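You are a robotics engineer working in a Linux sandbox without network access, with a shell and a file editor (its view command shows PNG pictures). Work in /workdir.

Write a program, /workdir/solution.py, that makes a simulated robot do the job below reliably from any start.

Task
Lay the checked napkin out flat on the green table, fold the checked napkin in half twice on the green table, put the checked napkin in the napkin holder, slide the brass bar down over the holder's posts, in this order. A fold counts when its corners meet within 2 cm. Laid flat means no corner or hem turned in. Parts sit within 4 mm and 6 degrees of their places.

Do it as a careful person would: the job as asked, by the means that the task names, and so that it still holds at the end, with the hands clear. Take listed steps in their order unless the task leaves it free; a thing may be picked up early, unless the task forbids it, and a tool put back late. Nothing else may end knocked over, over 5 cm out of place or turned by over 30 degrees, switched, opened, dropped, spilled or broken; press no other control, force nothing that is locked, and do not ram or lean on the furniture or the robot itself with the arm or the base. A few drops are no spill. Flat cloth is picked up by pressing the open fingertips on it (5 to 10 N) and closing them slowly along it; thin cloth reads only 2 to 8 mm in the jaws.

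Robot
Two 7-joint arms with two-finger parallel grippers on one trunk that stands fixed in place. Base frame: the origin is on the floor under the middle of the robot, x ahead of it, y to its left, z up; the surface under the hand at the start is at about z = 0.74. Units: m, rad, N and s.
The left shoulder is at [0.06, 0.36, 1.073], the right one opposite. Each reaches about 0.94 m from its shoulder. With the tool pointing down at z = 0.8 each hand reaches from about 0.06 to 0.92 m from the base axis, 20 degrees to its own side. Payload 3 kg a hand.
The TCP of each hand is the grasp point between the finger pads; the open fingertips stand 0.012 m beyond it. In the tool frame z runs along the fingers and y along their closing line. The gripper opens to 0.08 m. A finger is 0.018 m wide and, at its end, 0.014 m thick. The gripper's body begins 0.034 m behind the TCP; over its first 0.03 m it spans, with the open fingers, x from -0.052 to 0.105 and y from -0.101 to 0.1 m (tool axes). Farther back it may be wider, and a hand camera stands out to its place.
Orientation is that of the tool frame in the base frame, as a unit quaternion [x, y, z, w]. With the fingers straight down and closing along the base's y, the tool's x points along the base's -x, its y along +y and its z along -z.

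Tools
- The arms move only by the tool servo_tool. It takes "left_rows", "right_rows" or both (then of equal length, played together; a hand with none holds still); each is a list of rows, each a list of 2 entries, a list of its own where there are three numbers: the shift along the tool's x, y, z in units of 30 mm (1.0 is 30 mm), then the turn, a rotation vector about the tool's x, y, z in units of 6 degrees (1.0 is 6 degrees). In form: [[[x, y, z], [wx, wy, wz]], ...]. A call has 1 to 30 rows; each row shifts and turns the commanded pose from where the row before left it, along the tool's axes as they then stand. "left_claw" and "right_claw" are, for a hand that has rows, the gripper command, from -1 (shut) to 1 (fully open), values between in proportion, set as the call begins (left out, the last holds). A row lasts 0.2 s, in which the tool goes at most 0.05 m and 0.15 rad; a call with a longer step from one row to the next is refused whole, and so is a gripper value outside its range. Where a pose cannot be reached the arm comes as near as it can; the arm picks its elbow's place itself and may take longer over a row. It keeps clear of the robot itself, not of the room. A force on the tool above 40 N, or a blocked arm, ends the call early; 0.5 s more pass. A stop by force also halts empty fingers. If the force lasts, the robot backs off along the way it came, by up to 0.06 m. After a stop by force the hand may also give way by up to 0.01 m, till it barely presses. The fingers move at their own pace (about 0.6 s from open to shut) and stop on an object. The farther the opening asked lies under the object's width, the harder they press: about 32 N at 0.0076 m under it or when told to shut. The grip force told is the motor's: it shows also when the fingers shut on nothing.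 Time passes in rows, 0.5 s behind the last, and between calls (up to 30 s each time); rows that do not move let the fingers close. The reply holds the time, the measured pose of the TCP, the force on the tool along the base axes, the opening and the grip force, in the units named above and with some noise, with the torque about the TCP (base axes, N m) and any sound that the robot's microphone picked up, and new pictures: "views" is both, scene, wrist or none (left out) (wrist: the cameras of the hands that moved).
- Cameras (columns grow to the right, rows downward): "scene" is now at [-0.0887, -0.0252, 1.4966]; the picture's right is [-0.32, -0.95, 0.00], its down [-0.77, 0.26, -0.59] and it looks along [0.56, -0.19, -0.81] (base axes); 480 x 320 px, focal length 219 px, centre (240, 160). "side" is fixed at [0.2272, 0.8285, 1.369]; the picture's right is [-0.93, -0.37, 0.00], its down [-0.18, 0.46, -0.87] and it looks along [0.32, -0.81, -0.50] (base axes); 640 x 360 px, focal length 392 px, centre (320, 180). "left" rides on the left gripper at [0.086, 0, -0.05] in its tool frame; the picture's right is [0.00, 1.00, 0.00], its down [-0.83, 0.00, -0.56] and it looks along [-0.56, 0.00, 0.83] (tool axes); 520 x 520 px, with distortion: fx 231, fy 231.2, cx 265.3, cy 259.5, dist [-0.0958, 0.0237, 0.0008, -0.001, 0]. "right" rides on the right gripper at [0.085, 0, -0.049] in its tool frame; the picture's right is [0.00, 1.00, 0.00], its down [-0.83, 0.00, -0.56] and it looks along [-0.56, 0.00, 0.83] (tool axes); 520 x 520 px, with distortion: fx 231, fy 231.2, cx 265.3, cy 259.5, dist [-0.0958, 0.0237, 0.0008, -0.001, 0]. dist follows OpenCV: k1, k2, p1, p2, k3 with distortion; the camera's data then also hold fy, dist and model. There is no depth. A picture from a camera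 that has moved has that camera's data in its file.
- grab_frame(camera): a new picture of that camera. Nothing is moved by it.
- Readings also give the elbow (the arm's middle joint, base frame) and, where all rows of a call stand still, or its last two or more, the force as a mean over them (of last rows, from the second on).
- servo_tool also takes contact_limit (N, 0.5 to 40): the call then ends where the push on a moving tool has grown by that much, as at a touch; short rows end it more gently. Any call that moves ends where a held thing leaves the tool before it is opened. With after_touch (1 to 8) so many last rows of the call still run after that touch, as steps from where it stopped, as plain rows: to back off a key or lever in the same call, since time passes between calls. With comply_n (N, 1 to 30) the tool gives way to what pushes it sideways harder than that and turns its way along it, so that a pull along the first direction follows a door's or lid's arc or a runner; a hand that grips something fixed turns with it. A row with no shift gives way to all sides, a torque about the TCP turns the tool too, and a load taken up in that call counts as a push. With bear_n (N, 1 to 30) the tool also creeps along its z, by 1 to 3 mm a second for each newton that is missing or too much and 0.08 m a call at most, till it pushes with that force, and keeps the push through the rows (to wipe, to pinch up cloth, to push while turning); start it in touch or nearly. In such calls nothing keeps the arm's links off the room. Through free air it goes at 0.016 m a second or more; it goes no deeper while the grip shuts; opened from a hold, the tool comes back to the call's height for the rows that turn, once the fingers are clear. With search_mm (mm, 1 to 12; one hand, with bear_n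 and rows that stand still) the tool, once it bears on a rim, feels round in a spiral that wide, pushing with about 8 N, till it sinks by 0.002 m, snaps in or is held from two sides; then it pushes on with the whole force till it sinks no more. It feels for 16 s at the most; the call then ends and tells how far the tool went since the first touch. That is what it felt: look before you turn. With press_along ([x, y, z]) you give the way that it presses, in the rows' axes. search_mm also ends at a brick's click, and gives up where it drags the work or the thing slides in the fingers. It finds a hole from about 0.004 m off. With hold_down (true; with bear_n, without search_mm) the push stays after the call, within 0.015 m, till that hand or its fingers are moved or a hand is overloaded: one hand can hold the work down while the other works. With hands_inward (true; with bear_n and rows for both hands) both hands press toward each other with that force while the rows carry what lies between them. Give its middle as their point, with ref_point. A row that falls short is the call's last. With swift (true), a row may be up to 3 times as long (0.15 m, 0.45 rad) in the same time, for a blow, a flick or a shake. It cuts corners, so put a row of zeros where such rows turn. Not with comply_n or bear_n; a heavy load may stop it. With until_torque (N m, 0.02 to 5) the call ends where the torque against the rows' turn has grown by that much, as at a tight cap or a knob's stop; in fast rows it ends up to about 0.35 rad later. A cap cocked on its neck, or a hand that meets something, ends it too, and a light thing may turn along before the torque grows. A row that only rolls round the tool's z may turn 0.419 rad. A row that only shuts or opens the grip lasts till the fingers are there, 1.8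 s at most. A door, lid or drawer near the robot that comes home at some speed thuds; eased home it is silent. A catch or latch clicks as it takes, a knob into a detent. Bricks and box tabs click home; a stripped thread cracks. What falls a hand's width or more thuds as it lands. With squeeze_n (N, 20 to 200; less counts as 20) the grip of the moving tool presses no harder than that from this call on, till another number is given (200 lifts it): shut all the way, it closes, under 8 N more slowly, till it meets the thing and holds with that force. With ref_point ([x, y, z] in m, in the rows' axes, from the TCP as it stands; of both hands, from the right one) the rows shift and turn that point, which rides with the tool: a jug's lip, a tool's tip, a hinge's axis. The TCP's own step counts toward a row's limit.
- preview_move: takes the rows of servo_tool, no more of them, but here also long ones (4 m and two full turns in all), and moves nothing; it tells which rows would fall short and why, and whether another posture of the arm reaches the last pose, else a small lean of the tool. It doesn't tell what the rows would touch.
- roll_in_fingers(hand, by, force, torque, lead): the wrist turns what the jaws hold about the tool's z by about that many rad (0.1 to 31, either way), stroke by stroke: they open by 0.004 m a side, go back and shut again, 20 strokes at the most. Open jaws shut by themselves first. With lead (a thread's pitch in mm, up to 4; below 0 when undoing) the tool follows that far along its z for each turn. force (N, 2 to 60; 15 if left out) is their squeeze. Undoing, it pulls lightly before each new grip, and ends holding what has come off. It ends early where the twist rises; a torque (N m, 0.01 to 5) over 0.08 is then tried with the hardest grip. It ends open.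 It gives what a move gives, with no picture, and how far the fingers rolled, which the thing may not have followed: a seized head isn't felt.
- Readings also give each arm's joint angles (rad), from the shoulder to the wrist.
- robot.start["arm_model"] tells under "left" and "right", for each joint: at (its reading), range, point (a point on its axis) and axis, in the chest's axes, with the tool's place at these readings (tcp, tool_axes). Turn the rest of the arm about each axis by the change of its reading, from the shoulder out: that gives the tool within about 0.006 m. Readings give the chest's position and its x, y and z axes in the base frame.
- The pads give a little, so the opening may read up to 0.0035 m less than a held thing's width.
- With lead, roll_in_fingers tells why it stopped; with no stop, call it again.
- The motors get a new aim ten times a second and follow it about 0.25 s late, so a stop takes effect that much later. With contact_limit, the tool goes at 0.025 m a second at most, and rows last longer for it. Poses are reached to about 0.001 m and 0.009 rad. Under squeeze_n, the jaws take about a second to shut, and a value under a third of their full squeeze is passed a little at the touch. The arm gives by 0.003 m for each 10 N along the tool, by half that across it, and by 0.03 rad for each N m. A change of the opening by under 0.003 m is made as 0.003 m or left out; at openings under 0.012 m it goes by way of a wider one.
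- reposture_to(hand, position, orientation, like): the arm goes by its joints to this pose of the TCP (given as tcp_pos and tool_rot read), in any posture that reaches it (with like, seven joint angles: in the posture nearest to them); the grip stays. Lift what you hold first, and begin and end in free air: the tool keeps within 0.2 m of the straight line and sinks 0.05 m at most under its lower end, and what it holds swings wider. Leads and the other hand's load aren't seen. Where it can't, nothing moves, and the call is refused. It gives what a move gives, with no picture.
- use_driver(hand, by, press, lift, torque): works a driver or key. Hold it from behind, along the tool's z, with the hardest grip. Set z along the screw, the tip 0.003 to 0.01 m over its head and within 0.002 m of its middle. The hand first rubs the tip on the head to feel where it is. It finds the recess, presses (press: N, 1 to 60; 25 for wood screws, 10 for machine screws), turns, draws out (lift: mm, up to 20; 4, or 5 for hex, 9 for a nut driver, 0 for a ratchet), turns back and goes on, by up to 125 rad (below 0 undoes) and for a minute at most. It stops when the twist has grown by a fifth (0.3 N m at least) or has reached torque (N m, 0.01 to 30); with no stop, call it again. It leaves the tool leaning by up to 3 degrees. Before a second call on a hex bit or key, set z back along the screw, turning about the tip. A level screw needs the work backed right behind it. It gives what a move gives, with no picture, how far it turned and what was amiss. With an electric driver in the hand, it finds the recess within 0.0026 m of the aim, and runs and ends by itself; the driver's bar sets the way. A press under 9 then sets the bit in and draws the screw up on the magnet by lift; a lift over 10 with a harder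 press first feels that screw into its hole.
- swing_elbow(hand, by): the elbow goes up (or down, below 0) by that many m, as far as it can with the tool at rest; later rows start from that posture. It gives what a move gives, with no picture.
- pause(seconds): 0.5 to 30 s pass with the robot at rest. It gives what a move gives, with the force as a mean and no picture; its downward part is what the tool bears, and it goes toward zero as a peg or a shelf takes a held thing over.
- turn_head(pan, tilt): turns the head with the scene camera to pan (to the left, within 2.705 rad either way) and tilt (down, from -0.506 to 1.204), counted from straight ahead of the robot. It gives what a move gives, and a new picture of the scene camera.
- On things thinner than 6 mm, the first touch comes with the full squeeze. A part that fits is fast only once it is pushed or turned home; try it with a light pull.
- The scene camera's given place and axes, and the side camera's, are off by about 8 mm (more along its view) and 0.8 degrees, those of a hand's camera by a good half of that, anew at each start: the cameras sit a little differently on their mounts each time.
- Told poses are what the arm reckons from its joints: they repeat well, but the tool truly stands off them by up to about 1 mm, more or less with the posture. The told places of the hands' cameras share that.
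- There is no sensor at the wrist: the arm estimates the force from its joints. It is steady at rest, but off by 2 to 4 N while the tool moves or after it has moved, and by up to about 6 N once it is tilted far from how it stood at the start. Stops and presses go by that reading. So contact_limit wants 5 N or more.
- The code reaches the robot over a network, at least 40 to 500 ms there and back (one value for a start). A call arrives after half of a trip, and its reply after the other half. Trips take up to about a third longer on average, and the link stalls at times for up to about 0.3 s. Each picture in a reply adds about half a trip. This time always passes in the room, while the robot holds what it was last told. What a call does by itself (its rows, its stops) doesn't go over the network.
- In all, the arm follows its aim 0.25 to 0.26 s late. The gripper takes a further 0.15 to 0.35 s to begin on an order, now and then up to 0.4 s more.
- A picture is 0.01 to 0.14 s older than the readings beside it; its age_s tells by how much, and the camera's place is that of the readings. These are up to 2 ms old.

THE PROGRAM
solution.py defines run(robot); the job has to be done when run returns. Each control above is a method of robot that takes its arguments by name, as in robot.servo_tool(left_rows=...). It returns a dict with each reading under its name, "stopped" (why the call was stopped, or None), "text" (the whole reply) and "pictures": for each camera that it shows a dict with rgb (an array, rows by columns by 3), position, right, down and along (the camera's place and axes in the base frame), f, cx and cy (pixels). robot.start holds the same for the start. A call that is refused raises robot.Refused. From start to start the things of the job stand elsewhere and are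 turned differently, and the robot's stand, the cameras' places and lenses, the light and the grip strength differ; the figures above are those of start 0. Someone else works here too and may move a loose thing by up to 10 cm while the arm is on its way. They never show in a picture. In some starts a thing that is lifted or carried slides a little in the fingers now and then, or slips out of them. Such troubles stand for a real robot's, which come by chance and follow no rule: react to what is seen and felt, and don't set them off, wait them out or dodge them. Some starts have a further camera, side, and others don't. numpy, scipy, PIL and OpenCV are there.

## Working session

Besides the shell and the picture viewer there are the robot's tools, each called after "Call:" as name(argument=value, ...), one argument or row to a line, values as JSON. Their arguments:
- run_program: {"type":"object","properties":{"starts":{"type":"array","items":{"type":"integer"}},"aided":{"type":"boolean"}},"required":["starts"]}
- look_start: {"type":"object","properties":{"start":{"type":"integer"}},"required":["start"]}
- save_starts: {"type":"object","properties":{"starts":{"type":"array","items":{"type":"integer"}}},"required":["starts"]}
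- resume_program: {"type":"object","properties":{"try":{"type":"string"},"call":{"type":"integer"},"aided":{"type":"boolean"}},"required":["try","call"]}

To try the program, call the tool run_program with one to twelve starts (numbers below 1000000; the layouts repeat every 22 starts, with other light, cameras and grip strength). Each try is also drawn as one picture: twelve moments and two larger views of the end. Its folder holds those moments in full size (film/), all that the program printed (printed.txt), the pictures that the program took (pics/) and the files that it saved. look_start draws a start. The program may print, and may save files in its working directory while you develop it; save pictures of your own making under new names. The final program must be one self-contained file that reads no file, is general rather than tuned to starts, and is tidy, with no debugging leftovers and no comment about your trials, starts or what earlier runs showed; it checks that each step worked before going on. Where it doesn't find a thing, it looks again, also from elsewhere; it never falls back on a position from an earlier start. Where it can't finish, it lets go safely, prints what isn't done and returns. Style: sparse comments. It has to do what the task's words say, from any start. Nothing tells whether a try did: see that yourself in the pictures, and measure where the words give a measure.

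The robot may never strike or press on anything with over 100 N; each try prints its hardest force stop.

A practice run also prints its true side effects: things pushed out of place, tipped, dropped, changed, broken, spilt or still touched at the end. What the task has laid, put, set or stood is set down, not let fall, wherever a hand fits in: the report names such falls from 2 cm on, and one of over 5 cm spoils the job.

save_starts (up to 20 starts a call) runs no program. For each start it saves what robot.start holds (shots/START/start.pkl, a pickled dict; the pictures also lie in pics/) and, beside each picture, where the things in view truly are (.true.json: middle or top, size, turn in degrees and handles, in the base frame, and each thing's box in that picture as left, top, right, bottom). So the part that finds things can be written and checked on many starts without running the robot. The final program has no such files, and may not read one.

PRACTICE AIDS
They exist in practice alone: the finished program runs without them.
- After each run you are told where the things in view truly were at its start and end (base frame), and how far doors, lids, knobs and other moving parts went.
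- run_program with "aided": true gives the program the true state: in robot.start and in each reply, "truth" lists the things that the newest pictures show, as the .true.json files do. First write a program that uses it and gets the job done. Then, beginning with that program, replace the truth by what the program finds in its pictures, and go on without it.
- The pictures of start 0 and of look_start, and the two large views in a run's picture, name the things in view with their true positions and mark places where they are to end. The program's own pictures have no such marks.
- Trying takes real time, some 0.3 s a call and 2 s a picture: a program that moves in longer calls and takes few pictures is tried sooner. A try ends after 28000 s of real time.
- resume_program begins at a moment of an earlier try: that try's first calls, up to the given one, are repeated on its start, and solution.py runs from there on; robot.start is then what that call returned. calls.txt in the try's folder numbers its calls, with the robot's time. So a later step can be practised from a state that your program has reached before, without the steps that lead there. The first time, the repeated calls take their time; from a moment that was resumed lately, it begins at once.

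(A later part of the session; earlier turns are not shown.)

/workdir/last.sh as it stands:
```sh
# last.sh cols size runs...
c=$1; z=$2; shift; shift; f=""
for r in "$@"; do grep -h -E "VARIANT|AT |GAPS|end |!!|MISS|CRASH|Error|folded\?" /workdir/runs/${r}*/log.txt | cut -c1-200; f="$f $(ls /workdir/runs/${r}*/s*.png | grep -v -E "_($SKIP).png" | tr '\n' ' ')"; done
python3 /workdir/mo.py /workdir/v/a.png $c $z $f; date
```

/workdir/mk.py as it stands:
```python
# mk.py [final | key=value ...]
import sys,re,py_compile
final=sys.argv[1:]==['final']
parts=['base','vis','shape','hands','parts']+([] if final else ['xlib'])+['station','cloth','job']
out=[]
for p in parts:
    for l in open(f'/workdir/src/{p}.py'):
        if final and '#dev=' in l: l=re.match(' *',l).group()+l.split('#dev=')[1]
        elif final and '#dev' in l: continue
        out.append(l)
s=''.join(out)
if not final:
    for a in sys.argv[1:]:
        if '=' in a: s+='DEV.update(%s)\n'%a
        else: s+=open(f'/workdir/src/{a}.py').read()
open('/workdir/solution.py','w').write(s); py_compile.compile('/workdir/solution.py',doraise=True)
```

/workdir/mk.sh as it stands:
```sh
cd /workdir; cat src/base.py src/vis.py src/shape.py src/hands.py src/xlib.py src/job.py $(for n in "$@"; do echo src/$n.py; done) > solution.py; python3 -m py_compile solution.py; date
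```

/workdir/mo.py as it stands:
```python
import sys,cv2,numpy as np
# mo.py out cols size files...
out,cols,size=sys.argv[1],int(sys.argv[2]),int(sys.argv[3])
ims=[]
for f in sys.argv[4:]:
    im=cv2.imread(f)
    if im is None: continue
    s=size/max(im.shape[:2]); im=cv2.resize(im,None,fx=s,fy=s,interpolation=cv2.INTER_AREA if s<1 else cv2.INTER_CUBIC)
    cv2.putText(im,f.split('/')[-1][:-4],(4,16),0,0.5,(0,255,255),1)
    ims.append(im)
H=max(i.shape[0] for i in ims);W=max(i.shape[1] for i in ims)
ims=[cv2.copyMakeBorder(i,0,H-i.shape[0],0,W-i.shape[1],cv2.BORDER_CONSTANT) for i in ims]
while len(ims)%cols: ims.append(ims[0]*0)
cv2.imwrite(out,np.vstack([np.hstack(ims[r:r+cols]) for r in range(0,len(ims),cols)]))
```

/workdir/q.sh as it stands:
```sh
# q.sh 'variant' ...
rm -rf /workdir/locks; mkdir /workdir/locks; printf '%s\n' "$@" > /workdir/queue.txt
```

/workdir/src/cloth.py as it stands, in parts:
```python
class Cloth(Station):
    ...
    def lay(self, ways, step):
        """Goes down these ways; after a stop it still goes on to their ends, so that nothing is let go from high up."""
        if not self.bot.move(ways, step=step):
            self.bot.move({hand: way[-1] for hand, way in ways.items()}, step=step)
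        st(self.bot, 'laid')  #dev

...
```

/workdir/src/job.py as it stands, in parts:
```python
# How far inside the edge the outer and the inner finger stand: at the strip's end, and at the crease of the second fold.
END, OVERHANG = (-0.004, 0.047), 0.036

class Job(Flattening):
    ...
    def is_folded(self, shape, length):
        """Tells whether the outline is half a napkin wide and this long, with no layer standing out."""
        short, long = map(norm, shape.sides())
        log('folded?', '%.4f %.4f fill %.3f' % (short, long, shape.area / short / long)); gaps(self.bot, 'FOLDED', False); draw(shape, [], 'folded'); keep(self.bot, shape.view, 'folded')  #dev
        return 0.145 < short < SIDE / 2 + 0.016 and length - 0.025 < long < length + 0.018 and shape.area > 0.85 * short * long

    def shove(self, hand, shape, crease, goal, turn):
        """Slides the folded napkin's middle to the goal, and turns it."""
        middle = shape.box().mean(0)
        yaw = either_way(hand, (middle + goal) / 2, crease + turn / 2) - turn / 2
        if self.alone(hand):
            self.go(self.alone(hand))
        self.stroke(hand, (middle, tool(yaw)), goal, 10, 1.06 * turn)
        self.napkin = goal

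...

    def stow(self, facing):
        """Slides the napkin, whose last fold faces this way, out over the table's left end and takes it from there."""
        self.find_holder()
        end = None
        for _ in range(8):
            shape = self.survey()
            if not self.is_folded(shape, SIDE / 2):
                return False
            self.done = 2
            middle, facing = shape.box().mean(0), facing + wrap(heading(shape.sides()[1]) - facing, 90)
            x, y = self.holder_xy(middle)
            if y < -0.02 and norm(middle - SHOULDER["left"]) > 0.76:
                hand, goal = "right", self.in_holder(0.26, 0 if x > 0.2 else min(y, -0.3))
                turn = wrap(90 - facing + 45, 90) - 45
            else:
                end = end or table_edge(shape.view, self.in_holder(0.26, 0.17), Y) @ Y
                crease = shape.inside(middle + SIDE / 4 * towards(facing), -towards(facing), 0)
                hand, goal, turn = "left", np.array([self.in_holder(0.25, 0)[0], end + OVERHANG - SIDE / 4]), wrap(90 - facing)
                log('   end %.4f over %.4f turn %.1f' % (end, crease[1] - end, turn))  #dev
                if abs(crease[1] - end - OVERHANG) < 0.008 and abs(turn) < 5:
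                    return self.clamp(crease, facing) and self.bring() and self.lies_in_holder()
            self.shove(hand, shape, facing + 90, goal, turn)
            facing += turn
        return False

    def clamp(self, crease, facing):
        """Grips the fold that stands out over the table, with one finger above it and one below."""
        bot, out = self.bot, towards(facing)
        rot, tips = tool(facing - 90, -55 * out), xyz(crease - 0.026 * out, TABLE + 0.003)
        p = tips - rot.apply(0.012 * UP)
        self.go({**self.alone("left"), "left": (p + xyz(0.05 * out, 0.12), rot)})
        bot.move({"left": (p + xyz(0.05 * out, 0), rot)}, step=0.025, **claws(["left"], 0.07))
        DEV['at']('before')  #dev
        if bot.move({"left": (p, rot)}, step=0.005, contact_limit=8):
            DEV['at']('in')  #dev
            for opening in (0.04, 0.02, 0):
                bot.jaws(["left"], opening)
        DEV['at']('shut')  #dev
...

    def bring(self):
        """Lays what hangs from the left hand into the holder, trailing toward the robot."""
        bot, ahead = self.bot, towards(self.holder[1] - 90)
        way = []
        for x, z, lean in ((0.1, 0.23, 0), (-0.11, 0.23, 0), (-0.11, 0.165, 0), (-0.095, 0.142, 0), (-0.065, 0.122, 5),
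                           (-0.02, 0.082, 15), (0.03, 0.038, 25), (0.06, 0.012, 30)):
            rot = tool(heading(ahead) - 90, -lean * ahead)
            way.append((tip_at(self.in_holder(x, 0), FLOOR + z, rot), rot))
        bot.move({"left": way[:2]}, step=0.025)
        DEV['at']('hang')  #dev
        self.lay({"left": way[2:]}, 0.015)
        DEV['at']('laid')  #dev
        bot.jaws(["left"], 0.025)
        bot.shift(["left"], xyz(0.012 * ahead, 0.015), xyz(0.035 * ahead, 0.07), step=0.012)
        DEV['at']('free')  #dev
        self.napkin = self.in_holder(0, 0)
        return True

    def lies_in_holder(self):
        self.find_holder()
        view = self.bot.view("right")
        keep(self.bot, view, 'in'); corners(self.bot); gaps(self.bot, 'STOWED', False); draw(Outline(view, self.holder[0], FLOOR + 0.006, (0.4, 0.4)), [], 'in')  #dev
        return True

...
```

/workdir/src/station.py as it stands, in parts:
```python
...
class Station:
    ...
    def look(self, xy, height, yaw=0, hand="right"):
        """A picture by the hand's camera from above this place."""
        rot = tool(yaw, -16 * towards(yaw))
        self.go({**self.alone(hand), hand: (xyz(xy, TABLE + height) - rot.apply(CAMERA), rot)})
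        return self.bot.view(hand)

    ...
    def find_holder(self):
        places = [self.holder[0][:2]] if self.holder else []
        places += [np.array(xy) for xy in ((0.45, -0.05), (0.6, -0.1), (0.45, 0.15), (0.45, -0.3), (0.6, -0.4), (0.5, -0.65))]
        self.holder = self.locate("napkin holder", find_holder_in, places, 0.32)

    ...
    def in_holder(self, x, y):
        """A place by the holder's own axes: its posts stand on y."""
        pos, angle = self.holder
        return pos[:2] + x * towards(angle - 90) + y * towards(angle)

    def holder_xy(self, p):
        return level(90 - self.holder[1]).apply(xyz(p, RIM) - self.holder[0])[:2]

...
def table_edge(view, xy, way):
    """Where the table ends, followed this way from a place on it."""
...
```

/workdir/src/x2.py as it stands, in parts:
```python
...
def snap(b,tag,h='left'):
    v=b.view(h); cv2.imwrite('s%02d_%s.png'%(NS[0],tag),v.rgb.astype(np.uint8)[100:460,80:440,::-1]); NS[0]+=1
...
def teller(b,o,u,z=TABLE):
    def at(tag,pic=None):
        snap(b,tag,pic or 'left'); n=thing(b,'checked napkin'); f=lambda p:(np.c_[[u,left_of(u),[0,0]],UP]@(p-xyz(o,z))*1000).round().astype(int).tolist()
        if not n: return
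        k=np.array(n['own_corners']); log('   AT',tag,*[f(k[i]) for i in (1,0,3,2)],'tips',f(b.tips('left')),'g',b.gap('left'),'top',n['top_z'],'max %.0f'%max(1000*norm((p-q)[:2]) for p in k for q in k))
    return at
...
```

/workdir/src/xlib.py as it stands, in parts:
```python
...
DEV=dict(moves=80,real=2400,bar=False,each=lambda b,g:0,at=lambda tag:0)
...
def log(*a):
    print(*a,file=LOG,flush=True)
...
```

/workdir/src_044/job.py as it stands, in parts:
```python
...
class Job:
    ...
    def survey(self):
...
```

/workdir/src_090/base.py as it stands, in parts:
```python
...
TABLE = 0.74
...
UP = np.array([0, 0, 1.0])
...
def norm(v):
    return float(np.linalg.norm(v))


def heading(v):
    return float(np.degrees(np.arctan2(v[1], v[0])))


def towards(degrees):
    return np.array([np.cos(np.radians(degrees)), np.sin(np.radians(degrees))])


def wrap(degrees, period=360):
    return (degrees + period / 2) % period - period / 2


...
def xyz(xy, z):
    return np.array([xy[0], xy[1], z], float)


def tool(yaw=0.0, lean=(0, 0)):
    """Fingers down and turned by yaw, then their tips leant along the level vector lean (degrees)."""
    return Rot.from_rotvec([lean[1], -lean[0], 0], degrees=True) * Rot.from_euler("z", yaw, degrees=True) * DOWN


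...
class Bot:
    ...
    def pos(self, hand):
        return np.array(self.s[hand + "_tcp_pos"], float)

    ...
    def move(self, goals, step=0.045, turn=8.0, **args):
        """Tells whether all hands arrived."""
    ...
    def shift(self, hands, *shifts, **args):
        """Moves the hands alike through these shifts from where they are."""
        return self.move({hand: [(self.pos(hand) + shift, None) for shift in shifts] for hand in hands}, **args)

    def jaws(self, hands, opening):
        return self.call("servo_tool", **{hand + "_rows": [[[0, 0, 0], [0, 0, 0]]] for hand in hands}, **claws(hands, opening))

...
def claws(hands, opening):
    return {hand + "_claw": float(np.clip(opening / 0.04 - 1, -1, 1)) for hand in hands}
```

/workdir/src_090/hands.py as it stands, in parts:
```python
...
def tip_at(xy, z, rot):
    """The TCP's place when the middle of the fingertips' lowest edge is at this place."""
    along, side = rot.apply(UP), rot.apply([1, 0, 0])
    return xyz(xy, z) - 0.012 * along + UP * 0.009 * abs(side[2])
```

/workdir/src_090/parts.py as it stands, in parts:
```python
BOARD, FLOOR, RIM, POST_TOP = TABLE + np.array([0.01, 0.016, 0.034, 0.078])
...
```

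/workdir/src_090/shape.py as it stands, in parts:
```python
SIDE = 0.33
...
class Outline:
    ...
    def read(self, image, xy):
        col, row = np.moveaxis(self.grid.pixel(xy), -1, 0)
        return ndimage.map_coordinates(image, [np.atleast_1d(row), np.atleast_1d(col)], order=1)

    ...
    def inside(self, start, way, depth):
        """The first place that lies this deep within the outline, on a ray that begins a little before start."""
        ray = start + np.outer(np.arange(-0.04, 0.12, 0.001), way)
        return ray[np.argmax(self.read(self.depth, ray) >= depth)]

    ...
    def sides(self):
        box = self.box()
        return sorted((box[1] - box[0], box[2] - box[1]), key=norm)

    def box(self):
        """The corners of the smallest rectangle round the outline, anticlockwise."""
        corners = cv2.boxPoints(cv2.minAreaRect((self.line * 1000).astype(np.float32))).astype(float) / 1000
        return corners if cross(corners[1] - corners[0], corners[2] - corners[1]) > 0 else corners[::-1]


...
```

```bash
cd /workdir; SKIP=xx sh last.sh 4 360 094
```

```text
=== VARIANT stow(j)
folded? 0.1737 0.1749 fill 0.971
   GAPS FOLDED max 9 10[9, -2, 0] 20[6, 4, 9] 21[-4, 6, 9] 30[4, 3, 9] 31[-5, 5, 9] 32[-2, -1, 0] top 0.756 at [0.46, -0.364]
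folded? 0.1725 0.1740 fill 0.974
   GAPS FOLDED max 12 10[10, 3, 0] 20[8, 9, 9] 21[-2, 6, 9] 30[3, 5, 9] 31[-7, 2, 9] 32[-5, -4, 0] top 0.755 at [0.695, -0.361]
folded? 0.1723 0.1754 fill 0.972
   GAPS FOLDED max 11 10[-4, 9, 0] 20[-8, 7, 9] 21[-4, -3, 9] 30[-5, 2, 10] 31[0, -7, 10] 32[4, -5, 1] top 0.755 at [0.705, -0.019]
   end 0.2986 over -0.4008 turn -174.9
folded? 0.1825 0.1918 fill 0.856
   GAPS FOLDED max 11 10[5, -9, 0] 20[8, -7, 8] 21[3, 2, 8] 30[5, -1, 10] 31[0, 7, 10] 32[-3, 5, 2] top 0.754 at [0.688, 0.25]
   AT end [156, 211, -15] [156, 201, -15] [160, 205, -5] [160, 211, -7] tips [315, 272, 281] g 0.0801 top 0.754 max 11
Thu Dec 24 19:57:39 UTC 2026
```

```bash
cd /workdir; python3 mo.py v/a.png 3 400 runs/094*/d02*.png runs/094*/d03*.png runs/094*/s00*.png
```

```text
(no output)
```

View /workdir/v/a.png

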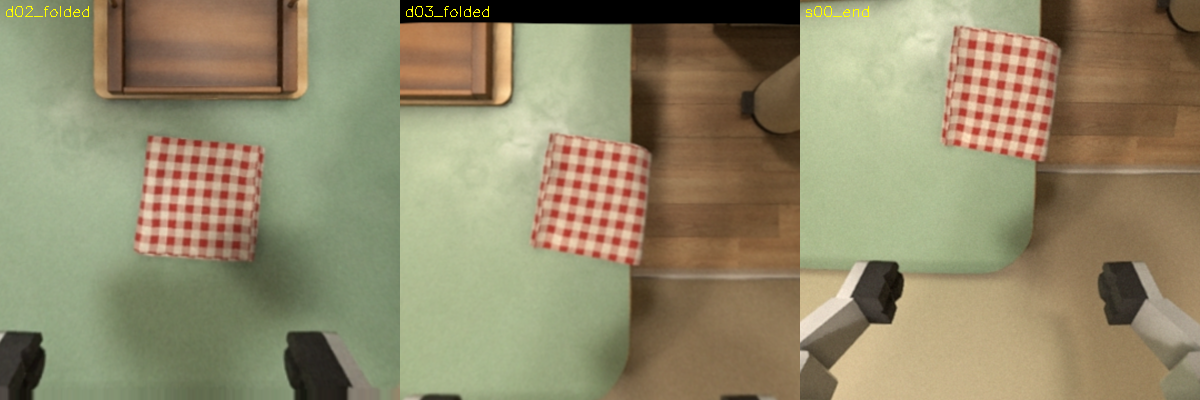

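```bash
cd /workdir; python3 - <<'E'
def sub(f,a,b):
    s=open(f).read(); assert a in s,(f,a); open(f,'w').write(s.replace(a,b,1))
f='src/job.py'
sub(f,'1.06 * turn','turn')
sub(f,'(-0.004, 0.047), 0.036','(-0.004, 0.047), 0.032')
s=open(f).read()
a=s.index('    def stow('); b=s.index('    def bring(')
s=s[:a]+'''    def stow(self, facing):
        """Slides the napkin, whose last fold faces this way, out over the table's left end and takes it from there."""
        self.find_holder()
        for _ in range(8):
            shape = self.survey()
            if not self.is_folded(shape, SIDE / 2):
                return False
            self.done = 2
            middle, facing = shape.box().mean(0), facing + wrap(heading(shape.sides()[1]) - facing, 90)
            (x, y), turn = self.holder_xy(middle), float(np.clip(wrap(90 - facing), -90, 90))
            if y < -0.06 or abs(turn) > 8:
                goal = self.in_holder(0.26, 0 if x > 0.22 else min(y, -0.3))
                self.shove("right" if y < 0.06 else "left", shape, facing + 90, goal, turn)
                facing += turn
                continue
            edge = np.array([self.in_holder(0.225, 0)[0], table_edge(shape.view, self.in_holder(0.26, 0.17), Y)[1]])
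            depth = norm(shape.inside(middle + SIDE / 4 * towards(facing), -towards(facing), 0) - middle)
            log('   end %.4f depth %.4f turn %.1f' % (edge[1], depth, turn))  #dev
            self.shove("left", shape, facing + 90, edge + (OVERHANG - depth) * Y, turn)
            return self.clamp(edge) and self.bring() and self.lies_in_holder()
        return False

    def clamp(self, edge):
        """Grips the fold that stands out over this place on the table's left end, with one finger above it and one below."""
        bot, rot = self.bot, tool(0, -DEV.get('lean', 80) * Y)
        p = xyz(edge + 0.005 * Y, TABLE + 0.004) - rot.apply(0.012 * UP)
        bot.move({"left": [(p + xyz(0.02 * Y, 0.16), tool(0, -40 * Y)), (p + xyz(0.06 * Y, 0.06), rot), (p + xyz(0.045 * Y, 0), rot)]}, **claws(["left"], 0.08))
        DEV['at']('before')  #dev
        if bot.move({"left": (p, rot)}, step=0.008, contact_limit=8):
            DEV['at']('in')  #dev
            for opening in (0.05, 0.025, 0):
                bot.jaws(["left"], opening)
        DEV['at']('shut')  #dev
        way = [(p + xyz(-s * Y, z), tool(0, -lean * Y)) for s, z, lean in ((0, 0.02, 70), (0.01, 0.06, 45), (0.04, 0.125, 15), (0.08, 0.23, 0))]
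        return bot.move({"left": way}, step=0.015, turn=5)

'''+s[b:]
open(f,'w').write(s)
E
python3 mk.py x2 guard; sh q.sh 'stow(j)'
```

```text
(no output)
```

Call:
resume_program(
  try="068_start2",
  call=298,
  aided=true,
)

```text
start 2: the program ran to its end; ended at 738 s after 57 calls; force stops 1, the hardest at 40 N; side effects: none; picture: runs/095_start2/film.png
truly, at the start (base frame, m): checked napkin middle [0.547, -0.731, 0.76], its own corners [[0.65, -0.701, 0.741], [0.567, -0.777, 0.741], [0.573, -0.781, 0.778], [0.492, -0.62, 0.741]], 26% lying open; green table top [0.596, -0.3, 0.74], turned -90.0 degrees; napkin holder top [0.442, -0.02, 0.756], turned -90.0 degrees; brass bar middle [0.277, -0.02, 0.757], turned -90.0 degrees; napkin holder middle [0.442, -0.02, 0.784], turned -90.0 degrees; slim maple board middle [0.405, -0.02, 0.745], turned -90.0 degrees
truly, at the end (base frame, m): checked napkin middle [0.443, -0.018, 0.764], its own corners [[0.365, 0.043, 0.757], [0.377, 0.01, 0.757], [0.365, 0.051, 0.768], [0.361, 0.052, 0.767]], 24% lying open; green table top [0.596, -0.3, 0.74], turned -90.0 degrees; napkin holder top [0.442, -0.02, 0.756], turned -90.0 degrees; brass bar middle [0.277, -0.02, 0.757], turned -90.0 degrees; napkin holder middle [0.442, -0.02, 0.784], turned -90.0 degrees; slim maple board middle [0.405, -0.02, 0.745], turned -90.0 degrees
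```

```bash
cd /workdir; SKIP=xx sh last.sh 4 360 095
```

```text
=== VARIANT stow(j)
folded? 0.1735 0.1752 fill 0.971
   GAPS FOLDED max 9 10[9, -2, 0] 20[6, 4, 9] 21[-4, 6, 9] 30[4, 3, 9] 31[-5, 5, 9] 32[-2, -1, 0] top 0.756 at [0.46, -0.364]
   !! 10 servo_tool 647.5 stopped in row 1 (right hand): the force on the tool passed its limit at 40 N (the readings are from after the stop); the commanded pose is now the measured one
folded? 0.1727 0.1744 fill 0.977
   GAPS FOLDED max 11 10[3, -10, 0] 20[10, -3, 9] 21[7, 6, 9] 30[5, -1, 9] 31[2, 8, 9] 32[-5, 2, 0] top 0.756 at [0.699, -0.37]
folded? 0.1739 0.1755 fill 0.967
   GAPS FOLDED max 11 10[3, -10, 0] 20[10, -5, 9] 21[6, 5, 9] 30[5, -1, 9] 31[2, 8, 9] 32[-4, 3, 0] top 0.755 at [0.7, -0.024]
   end 0.2987 depth 0.0825 turn 0.0
   AT before [143, 186, -15] [145, 177, -15] [149, 181, -6] [151, 186, -6] tips [226, 367, -12] g 0.0801 top 0.755 max 11
   AT in [143, 186, -15] [145, 177, -15] [149, 181, -6] [151, 186, -6] tips [226, 323, -12] g 0.0801 top 0.755 max 11
   AT shut [143, 187, -15] [145, 178, -15] [151, 183, -5] [152, 188, -6] tips [225, 323, -12] g 0.0028 top 0.754 max 12
   AT hang [-71, 46, 85] [-77, 46, 77] [-114, 69, 81] [-130, 67, 87] tips [-111, 2, 227] g 0.0028 top 1.008 max 63
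   AT laid [-64, 29, 1] [-76, 62, 1] [-80, 71, 11] [-76, 69, 13] tips [61, 0, 14] g 0.0032 top 0.791 max 45
   AT free [-64, 29, 1] [-76, 62, 1] [-80, 71, 11] [-76, 70, 12] tips [95, 0, 83] g 0.0252 top 0.787 max 45
   GAPS STOWED max 45 10[-6, 35, 0] 20[4, -7, 11] 21[10, -42, 11] 30[1, -10, 10] 31[7, -44, 10] 32[-3, -3, -1] top 0.787 at [0.443, -0.018]
   AT end [-64, 29, 1] [-76, 62, 1] [-80, 71, 11] [-76, 70, 12] tips [-24, 368, 242] g 0.0801 top 0.787 max 45
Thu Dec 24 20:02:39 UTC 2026
```

View /workdir/v/a.png

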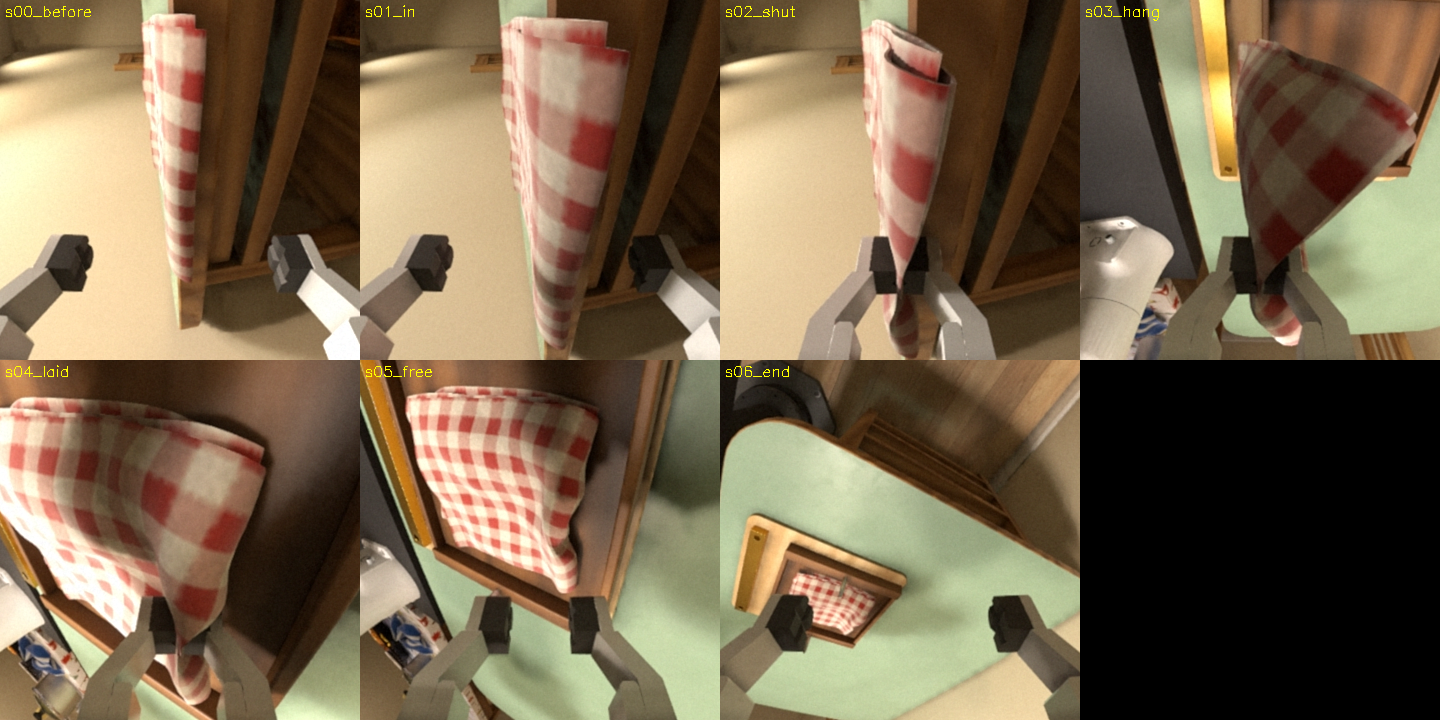

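```bash
cd /workdir; tail -22 runs/095*/calls.txt | cut -c1-120; python3 - <<'E'
def sub(f,a,b):
    s=open(f).read(); assert a in s,(f,a); open(f,'w').write(s.replace(a,b,1))
open('/workdir/src/x2.py','a').write('''
def br(j,sense=-1,way=((-0.11, 0.165, 0), (-0.095, 0.142, 0), (-0.065, 0.122, 5),(-0.02, 0.082, 15), (0.03, 0.038, 25), (0.06, 0.012, 30)),up=((0, 0.02, 70), (0.01, 0.06, 45), (0.04, 0.125, 15), (0.08, 0.23, 0)),step=.015,hang=0):
    b=j.bot; at=teller(b,j.in_holder(0,0),X,FLOOR); p=b.pos('left')
    b.move({"left":[(p + xyz(-s * Y, z), tool(0, -lean * Y)) for s, z, lean in up]}, step=0.015, turn=5)
    ahead=sense*X; poses=[]
    for x,z,lean in ((way[0][0],.23,hang),*way):
        rot=tool(-90,-lean*ahead); poses.append((tip_at(j.in_holder(sense*x,0),FLOOR+z,rot),rot))
    b.move({'left':poses[:1]},step=.025); at('hang')
    j.lay({'left':poses[1:3]},step); at('land')
    j.lay({'left':poses[3:]},step); at('laid')
    b.jaws(["left"], 0.025); b.shift(["left"], xyz(0.012 * ahead, 0.015), xyz(0.035 * ahead, 0.07), step=0.012); at('free')
''')
E
python3 mk.py x2 guard
```

```text
334 697.2 s servo_tool
335 698.6 s servo_tool
336 703.7 s servo_tool
337 704.0 s grab_frame
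338 706.7 s servo_tool
339 706.9 s grab_frame
340 708.6 s servo_tool
341 710.0 s servo_tool
342 711.4 s servo_tool
343 711.7 s grab_frame
344 716.9 s servo_tool
345 721.8 s servo_tool
346 722.1 s grab_frame
347 727.6 s servo_tool
348 727.9 s grab_frame
349 730.2 s servo_tool
350 732.4 s servo_tool
351 732.7 s grab_frame
352 736.2 s servo_tool
353 736.5 s grab_frame
354 737.7 s grab_frame
355 738.2 s grab_frame
```

```bash
cd /workdir; sh q.sh 'br(j,-1)' 'br(j,1,hang=-35,way=((-0.11, 0.165, -20), (-0.095, 0.142, 0), (-0.065, 0.122, 5),(-0.02, 0.082, 15), (0.03, 0.038, 25), (0.06, 0.012, 30)))'
```

```text
(no output)
```

Call:
resume_program(
  try="095_start2",
  call=343,
  aided=true,
)

```text
start 2: the program ran to its end; ended at 733 s after 10 calls; force stops 1, the hardest at 40 N; side effects: none; picture: runs/096_start2/film.png
truly, at the start (base frame, m): checked napkin middle [0.547, -0.731, 0.76], its own corners [[0.65, -0.701, 0.741], [0.567, -0.777, 0.741], [0.573, -0.781, 0.778], [0.492, -0.62, 0.741]], 26% lying open; green table top [0.596, -0.3, 0.74], turned -90.0 degrees; napkin holder top [0.442, -0.02, 0.756], turned -90.0 degrees; brass bar middle [0.277, -0.02, 0.757], turned -90.0 degrees; napkin holder middle [0.442, -0.02, 0.784], turned -90.0 degrees; slim maple board middle [0.405, -0.02, 0.745], turned -90.0 degrees
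truly, at the end (base frame, m): checked napkin middle [0.435, -0.02, 0.765], its own corners [[0.521, 0.063, 0.757], [0.517, 0.058, 0.759], [0.502, 0.046, 0.756], [0.499, 0.052, 0.757]], 25% lying open; green table top [0.596, -0.3, 0.74], turned -90.0 degrees; napkin holder top [0.442, -0.02, 0.756], turned -90.0 degrees; brass bar middle [0.277, -0.02, 0.757], turned -90.0 degrees; slim maple board middle [0.405, -0.02, 0.745], turned -90.0 degrees; napkin holder middle [0.442, -0.02, 0.784], turned -90.0 degrees
```

```bash
cd /workdir; SKIP=xx sh last.sh 4 360 096
```

```text
=== VARIANT br(j,-1)
   AT hang [135, 63, 88] [132, 64, 80] [98, 68, 84] [86, 65, 90] tips [109, 0, 230] g 0.0028 top 1.01 max 49
   AT land [140, 30, 11] [128, 31, 5] [92, 66, 1] [68, 66, 3] tips [95, 0, 142] g 0.0028 top 0.922 max 80
   AT laid [75, 76, 3] [80, 82, 1] [57, 70, 1] [61, 65, 0] tips [-59, 0, 16] g 0.0032 top 0.794 max 26
   AT free [76, 77, 3] [80, 82, 1] [58, 71, 1] [61, 65, 0] tips [-94, 1, 83] g 0.0248 top 0.795 max 25
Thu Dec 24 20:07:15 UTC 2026
```

View /workdir/v/a.png

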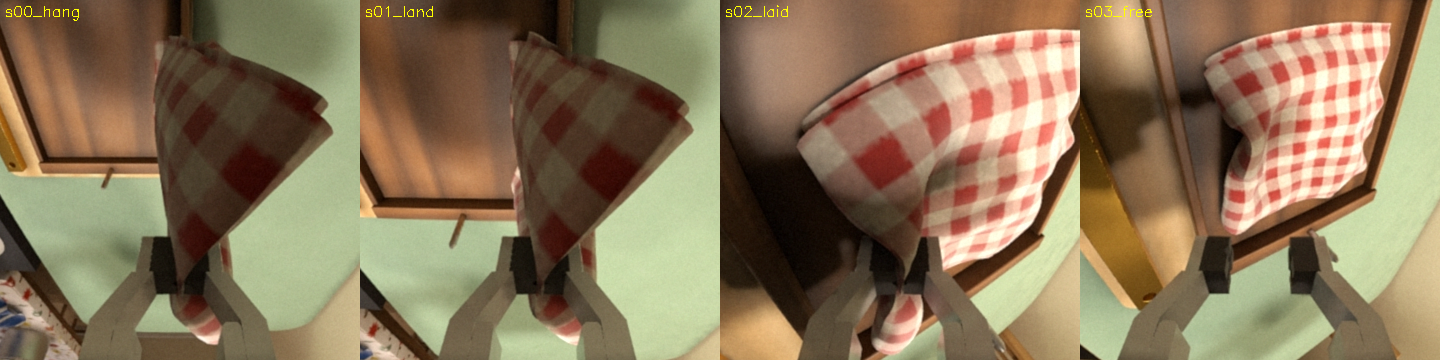

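```bash
cd /workdir; python3 - <<'E'
def sub(f,a,b):
    s=open(f).read(); assert a in s,(f,a); open(f,'w').write(s.replace(a,b,1))
sub('src/x2.py','''    b.move({"left":[(p + xyz(-s * Y, z)''','''    if up: b.move({"left":[(p + xyz(-s * Y, z)''')
sub('src/job.py','(-0.004, 0.047), 0.032','(-0.004, 0.047), 0.029')
E
python3 mk.py x2 guard; sh q.sh 'j.bring=lambda j=j: br(j,-1,up=()); stow(j,210)'
```

```text
(no output)
```

Call:
resume_program(
  try="068_start2",
  call=298,
  aided=true,
)

```text
start 2: the program ran to its end; ended at 733 s after 56 calls; force stops 1, the hardest at 40 N; side effects: none; picture: runs/097_start2/film.png
truly, at the start (base frame, m): checked napkin middle [0.547, -0.731, 0.76], its own corners [[0.65, -0.701, 0.741], [0.567, -0.777, 0.741], [0.573, -0.781, 0.778], [0.492, -0.62, 0.741]], 26% lying open; green table top [0.596, -0.3, 0.74], turned -90.0 degrees; napkin holder top [0.442, -0.02, 0.756], turned -90.0 degrees; brass bar middle [0.277, -0.02, 0.757], turned -90.0 degrees; napkin holder middle [0.442, -0.02, 0.784], turned -90.0 degrees; slim maple board middle [0.405, -0.02, 0.745], turned -90.0 degrees
truly, at the end (base frame, m): checked napkin middle [0.44, -0.018, 0.761], its own corners [[0.358, -0.098, 0.759], [0.371, -0.101, 0.757], [0.365, -0.071, 0.757], [0.358, -0.059, 0.759]], 25% lying open; green table top [0.596, -0.3, 0.74], turned -90.0 degrees; napkin holder top [0.442, -0.02, 0.756], turned -90.0 degrees; brass bar middle [0.277, -0.02, 0.757], turned -90.0 degrees; slim maple board middle [0.405, -0.02, 0.745], turned -90.0 degrees; napkin holder middle [0.442, -0.02, 0.784], turned -90.0 degrees
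```

```bash
cd /workdir; SKIP=xx sh last.sh 4 360 097; tail -16 runs/097*/calls.txt
```

```text
=== VARIANT j.bring=lambda j=j: br(j,-1,up=()); stow(j,210)
folded? 0.1734 0.1748 fill 0.972
   GAPS FOLDED max 9 10[9, -2, 0] 20[6, 4, 9] 21[-4, 6, 9] 30[4, 3, 9] 31[-5, 5, 9] 32[-2, -1, 0] top 0.756 at [0.46, -0.364]
   !! 10 servo_tool 647.5 stopped in row 1 (right hand): the force on the tool passed its limit at 40 N (the readings are from after the stop); the commanded pose is now the measured one
folded? 0.1746 0.1752 fill 0.969
   GAPS FOLDED max 15 10[2, 9, 0] 20[2, 15, 8] 21[0, 6, 8] 30[-3, 5, 10] 31[-5, -4, 10] 32[-5, -10, 2] top 0.754 at [0.699, -0.356]
folded? 0.1725 0.1755 fill 0.973
   GAPS FOLDED max 14 10[-3, 9, 0] 20[-5, 13, 8] 21[-2, 4, 8] 30[-5, 2, 10] 31[-2, -7, 10] 32[1, -11, 2] top 0.754 at [0.705, -0.02]
   end 0.2976 depth 0.0875 turn 0.0
   AT before [308, 332, -19] [306, 341, -22] [303, 340, -11] [308, 328, -6] tips [226, 366, -13] g 0.0801 top 0.754 max 13
   AT in [308, 332, -19] [306, 341, -22] [303, 340, -11] [308, 328, -6] tips [225, 321, -13] g 0.0801 top 0.754 max 13
   AT shut [308, 333, -16] [306, 342, -17] [303, 337, -4] [308, 329, -9] tips [225, 321, -12] g 0.0032 top 0.753 max 13
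   AT hang [135, -76, 233] [137, -73, 245] [119, -77, 239] [121, -79, 232] tips [108, 0, 230] g 0.0032 top 1.005 max 18
   AT land [109, -82, 147] [111, -80, 156] [98, -78, 150] [102, -80, 141] tips [96, 0, 141] g 0.0032 top 0.916 max 13
   AT laid [-70, -82, 10] [-79, -80, 17] [-82, -38, 2] [-76, -50, 1] tips [-60, 1, 14] g 0.0035 top 0.787 max 46
   AT free [-71, -82, 1] [-84, -79, 3] [-84, -40, 3] [-77, -52, 1] tips [-95, 0, 82] g 0.0252 top 0.775 max 44
   AT end [-70, -82, 1] [-83, -79, 3] [-83, -40, 3] [-76, -52, 1] tips [-94, 0, 82] g 0.0252 top 0.775 max 44
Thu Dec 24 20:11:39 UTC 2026
339 707.3 s grab_frame
340 709.0 s servo_tool
341 710.4 s servo_tool
342 711.8 s servo_tool
343 712.1 s grab_frame
344 717.2 s servo_tool
345 720.4 s servo_tool
346 720.7 s grab_frame
347 723.0 s servo_tool
348 723.2 s grab_frame
349 727.4 s servo_tool
350 727.6 s grab_frame
351 730.1 s servo_tool
352 732.3 s servo_tool
353 732.5 s grab_frame
354 733.0 s grab_frame
```

View /workdir/v/a.png

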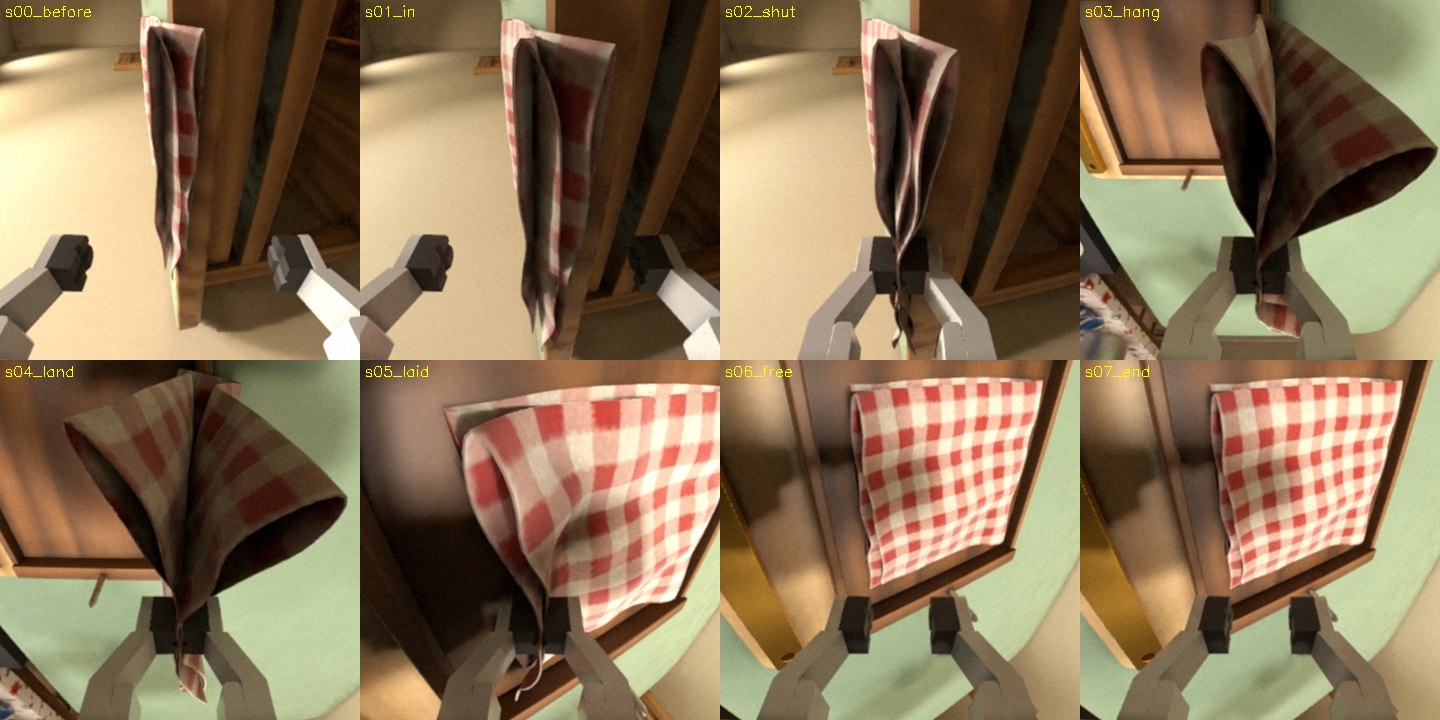

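```bash
cd /workdir; python3 - <<'E'
def sub(f,a,b):
    s=open(f).read(); assert a in s,(f,a); open(f,'w').write(s.replace(a,b,1))
sub('src/x2.py','''    b.jaws(["left"], 0.025); b.shift(["left"], xyz(0.012 * ahead, 0.015), xyz(0.035 * ahead, 0.07), step=0.012); at('free')''','''    b.jaws(["left"], op); b.shift(["left"], *[xyz(s*ahead,z) for s,z in out], step=0.008); at('free')''')
sub('src/x2.py','step=.015,hang=0','step=.015,hang=0,op=.016,out=((.02,.002),(.055,.004),(.06,.05))')
open('/workdir/src/x2.py','a').write('COMB=((-.17,.138,0),(-.08,.135,0),(-.05,.11,8),(-.01,.075,18),(.035,.035,27),(.06,.014,30))\n')
E
python3 mk.py x2 guard; sh q.sh 'br(j,-1,COMB)' 'br(j,1,COMB)'
```

```text
(no output)
```

Call:
resume_program(
  try="095_start2",
  call=343,
  aided=true,
)

```text
start 2: the program ran to its end; ended at 736 s after 10 calls; force stops 0; side effects: none; picture: runs/098_start2/film.png
truly, at the start (base frame, m): checked napkin middle [0.547, -0.731, 0.76], its own corners [[0.65, -0.701, 0.741], [0.567, -0.777, 0.741], [0.573, -0.781, 0.778], [0.492, -0.62, 0.741]], 26% lying open; green table top [0.596, -0.3, 0.74], turned -90.0 degrees; napkin holder top [0.442, -0.02, 0.756], turned -90.0 degrees; brass bar middle [0.277, -0.02, 0.757], turned -90.0 degrees; napkin holder middle [0.442, -0.02, 0.784], turned -90.0 degrees; slim maple board middle [0.405, -0.02, 0.745], turned -90.0 degrees
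truly, at the end (base frame, m): checked napkin middle [0.405, -0.018, 0.76], its own corners [[0.489, 0.065, 0.759], [0.483, 0.063, 0.76], [0.482, 0.046, 0.757], [0.489, 0.047, 0.757]], 26% lying open; green table top [0.596, -0.3, 0.74], turned -90.0 degrees; napkin holder top [0.41, -0.021, 0.756], turned -90.0 degrees; brass bar middle [0.277, -0.02, 0.757], turned -90.0 degrees; napkin holder middle [0.41, -0.021, 0.784], turned -90.0 degrees; slim maple board middle [0.405, -0.02, 0.745], turned -90.0 degrees
```

Call:
resume_program(
  try="095_start2",
  call=343,
  aided=true,
)

```text
start 2: the program ran to its end; ended at 735 s after 10 calls; force stops 0; side effects: none; picture: runs/099_start2/film.png
truly, at the start (base frame, m): checked napkin middle [0.547, -0.731, 0.76], its own corners [[0.65, -0.701, 0.741], [0.567, -0.777, 0.741], [0.573, -0.781, 0.778], [0.492, -0.62, 0.741]], 26% lying open; green table top [0.596, -0.3, 0.74], turned -90.0 degrees; napkin holder top [0.442, -0.02, 0.756], turned -90.0 degrees; brass bar middle [0.277, -0.02, 0.757], turned -90.0 degrees; napkin holder middle [0.442, -0.02, 0.784], turned -90.0 degrees; slim maple board middle [0.405, -0.02, 0.745], turned -90.0 degrees
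truly, at the end (base frame, m): checked napkin middle [0.477, -0.018, 0.761], its own corners [[0.396, 0.066, 0.757], [0.402, 0.04, 0.757], [0.412, 0.056, 0.76], [0.392, 0.049, 0.768]], 26% lying open; green table top [0.596, -0.3, 0.74], turned -90.0 degrees; napkin holder top [0.473, -0.02, 0.756], turned -90.0 degrees; brass bar middle [0.277, -0.02, 0.757], turned -90.0 degrees; napkin holder middle [0.473, -0.02, 0.784], turned -90.0 degrees; slim maple board middle [0.405, -0.02, 0.745], turned -90.0 degrees
```

```bash
cd /workdir; SKIP=xx sh last.sh 4 360 098 099
```

```text
=== VARIANT br(j,-1,COMB)
   AT hang [195, 62, 87] [192, 63, 79] [157, 67, 84] [146, 64, 90] tips [171, -1, 229] g 0.0028 top 1.01 max 49
   AT land [123, 82, 5] [126, 85, -1] [122, 68, -5] [120, 65, 0] tips [80, 0, 135] g 0.0028 top 0.916 max 21
   AT laid [74, 82, 4] [79, 85, 3] [80, 66, 1] [73, 66, 1] tips [-59, -1, 16] g 0.0028 top 0.795 max 20
   AT free [42, 82, 4] [48, 84, 3] [48, 66, 1] [41, 65, 1] tips [-119, 0, 64] g 0.0157 top 0.78 max 20
=== VARIANT br(j,1,COMB)
   AT hang [-134, 55, 87] [-138, 55, 79] [-174, 67, 83] [-188, 65, 89] tips [-169, -1, 229] g 0.0028 top 1.009 max 55
   AT land [-116, 49, -1] [-118, 45, -5] [-145, 61, 5] [-148, 56, 8] tips [-80, 0, 135] g 0.0028 top 0.915 max 33
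   AT laid [-69, 59, 1] [-75, 85, 1] [-80, 68, 12] [-78, 66, 12] tips [60, -1, 16] g 0.0032 top 0.792 max 27
   AT free [-39, 59, 1] [-45, 85, 1] [-49, 68, 12] [-29, 75, 4] tips [120, 0, 64] g 0.0161 top 0.788 max 27
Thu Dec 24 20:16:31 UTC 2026
```

View /workdir/v/a.png

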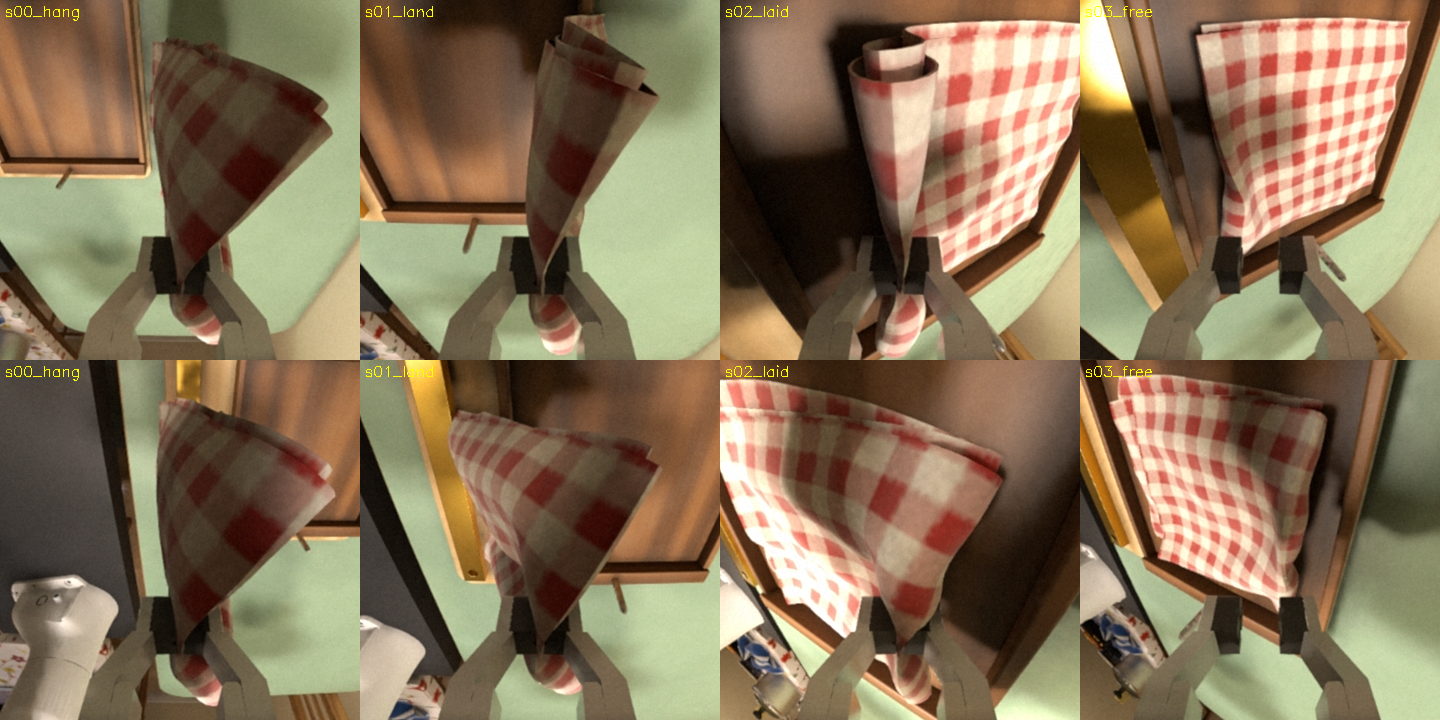

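```bash
cd /workdir; python3 - <<'E'
def sub(f,a,b):
    s=open(f).read(); assert a in s,(f,a); open(f,'w').write(s.replace(a,b,1))
sub('src/x2.py','out=((.02,.002),(.055,.004),(.06,.05))','out=((.012,.002),(.03,.016),(.04,.06))')
sub('src/x2.py',"for s,z in out], step=0.008); at('free')","for s,z in out], step=0.008); at('free'); j.look(j.in_holder(-.02,.06),.2,0,'left'); snap(b,'top')")
open('/workdir/src/x2.py','a').write('''LOW=((-.3,.165,0),(-.27,.135,0),(-.22,.09,10),(-.17,.06,20),(-.0,.055,25),(.035,.035,27),(.06,.014,30))
LEAN=((-.17,.134,25),(-.07,.125,25),(-.04,.10,25),(-.0,.07,25),(.04,.035,27),(.06,.014,30))
''')
E
python3 mk.py x2 guard; sh q.sh 'br(j,-1,LEAN,hang=25)' 'br(j,-1,LOW)'
```

```text
(no output)
```

Call:
resume_program(
  try="095_start2",
  call=343,
  aided=true,
)

```text
start 2: the program ran to its end; ended at 741 s after 14 calls; force stops 0; side effects: none; picture: runs/100_start2/film.png
truly, at the start (base frame, m): checked napkin middle [0.547, -0.731, 0.76], its own corners [[0.65, -0.701, 0.741], [0.567, -0.777, 0.741], [0.573, -0.781, 0.778], [0.492, -0.62, 0.741]], 26% lying open; green table top [0.596, -0.3, 0.74], turned -90.0 degrees; napkin holder top [0.442, -0.02, 0.756], turned -90.0 degrees; brass bar middle [0.277, -0.02, 0.757], turned -90.0 degrees; napkin holder middle [0.442, -0.02, 0.784], turned -90.0 degrees; slim maple board middle [0.405, -0.02, 0.745], turned -90.0 degrees
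truly, at the end (base frame, m): checked napkin middle [0.438, -0.013, 0.763], its own corners [[0.522, 0.061, 0.759], [0.516, 0.06, 0.759], [0.514, 0.044, 0.757], [0.522, 0.043, 0.757]], 24% lying open; green table top [0.596, -0.3, 0.74], turned -90.0 degrees; napkin holder top [0.442, -0.02, 0.756], turned -90.0 degrees; brass bar middle [0.277, -0.02, 0.757], turned -90.0 degrees; napkin holder middle [0.442, -0.02, 0.784], turned -90.0 degrees; slim maple board middle [0.405, -0.02, 0.745], turned -90.0 degrees
```

Call:
resume_program(
  try="095_start2",
  call=343,
  aided=true,
)

```text
start 2: the program ran to its end; ended at 743 s after 14 calls; force stops 0; side effects: none; picture: runs/101_start2/film.png
truly, at the start (base frame, m): checked napkin middle [0.547, -0.731, 0.76], its own corners [[0.65, -0.701, 0.741], [0.567, -0.777, 0.741], [0.573, -0.781, 0.778], [0.492, -0.62, 0.741]], 26% lying open; green table top [0.596, -0.3, 0.74], turned -90.0 degrees; napkin holder top [0.442, -0.02, 0.756], turned -90.0 degrees; brass bar middle [0.277, -0.02, 0.757], turned -90.0 degrees; napkin holder middle [0.442, -0.02, 0.784], turned -90.0 degrees; slim maple board middle [0.405, -0.02, 0.745], turned -90.0 degrees
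truly, at the end (base frame, m): checked napkin middle [0.438, -0.019, 0.76], its own corners [[0.524, 0.063, 0.759], [0.519, 0.061, 0.76], [0.517, 0.045, 0.757], [0.521, 0.047, 0.757]], 26% lying open; green table top [0.596, -0.3, 0.74], turned -90.0 degrees; napkin holder top [0.442, -0.02, 0.756], turned -90.0 degrees; brass bar middle [0.277, -0.02, 0.757], turned -90.0 degrees; napkin holder middle [0.442, -0.02, 0.784], turned -90.0 degrees; slim maple board middle [0.405, -0.02, 0.745], turned -90.0 degrees
```

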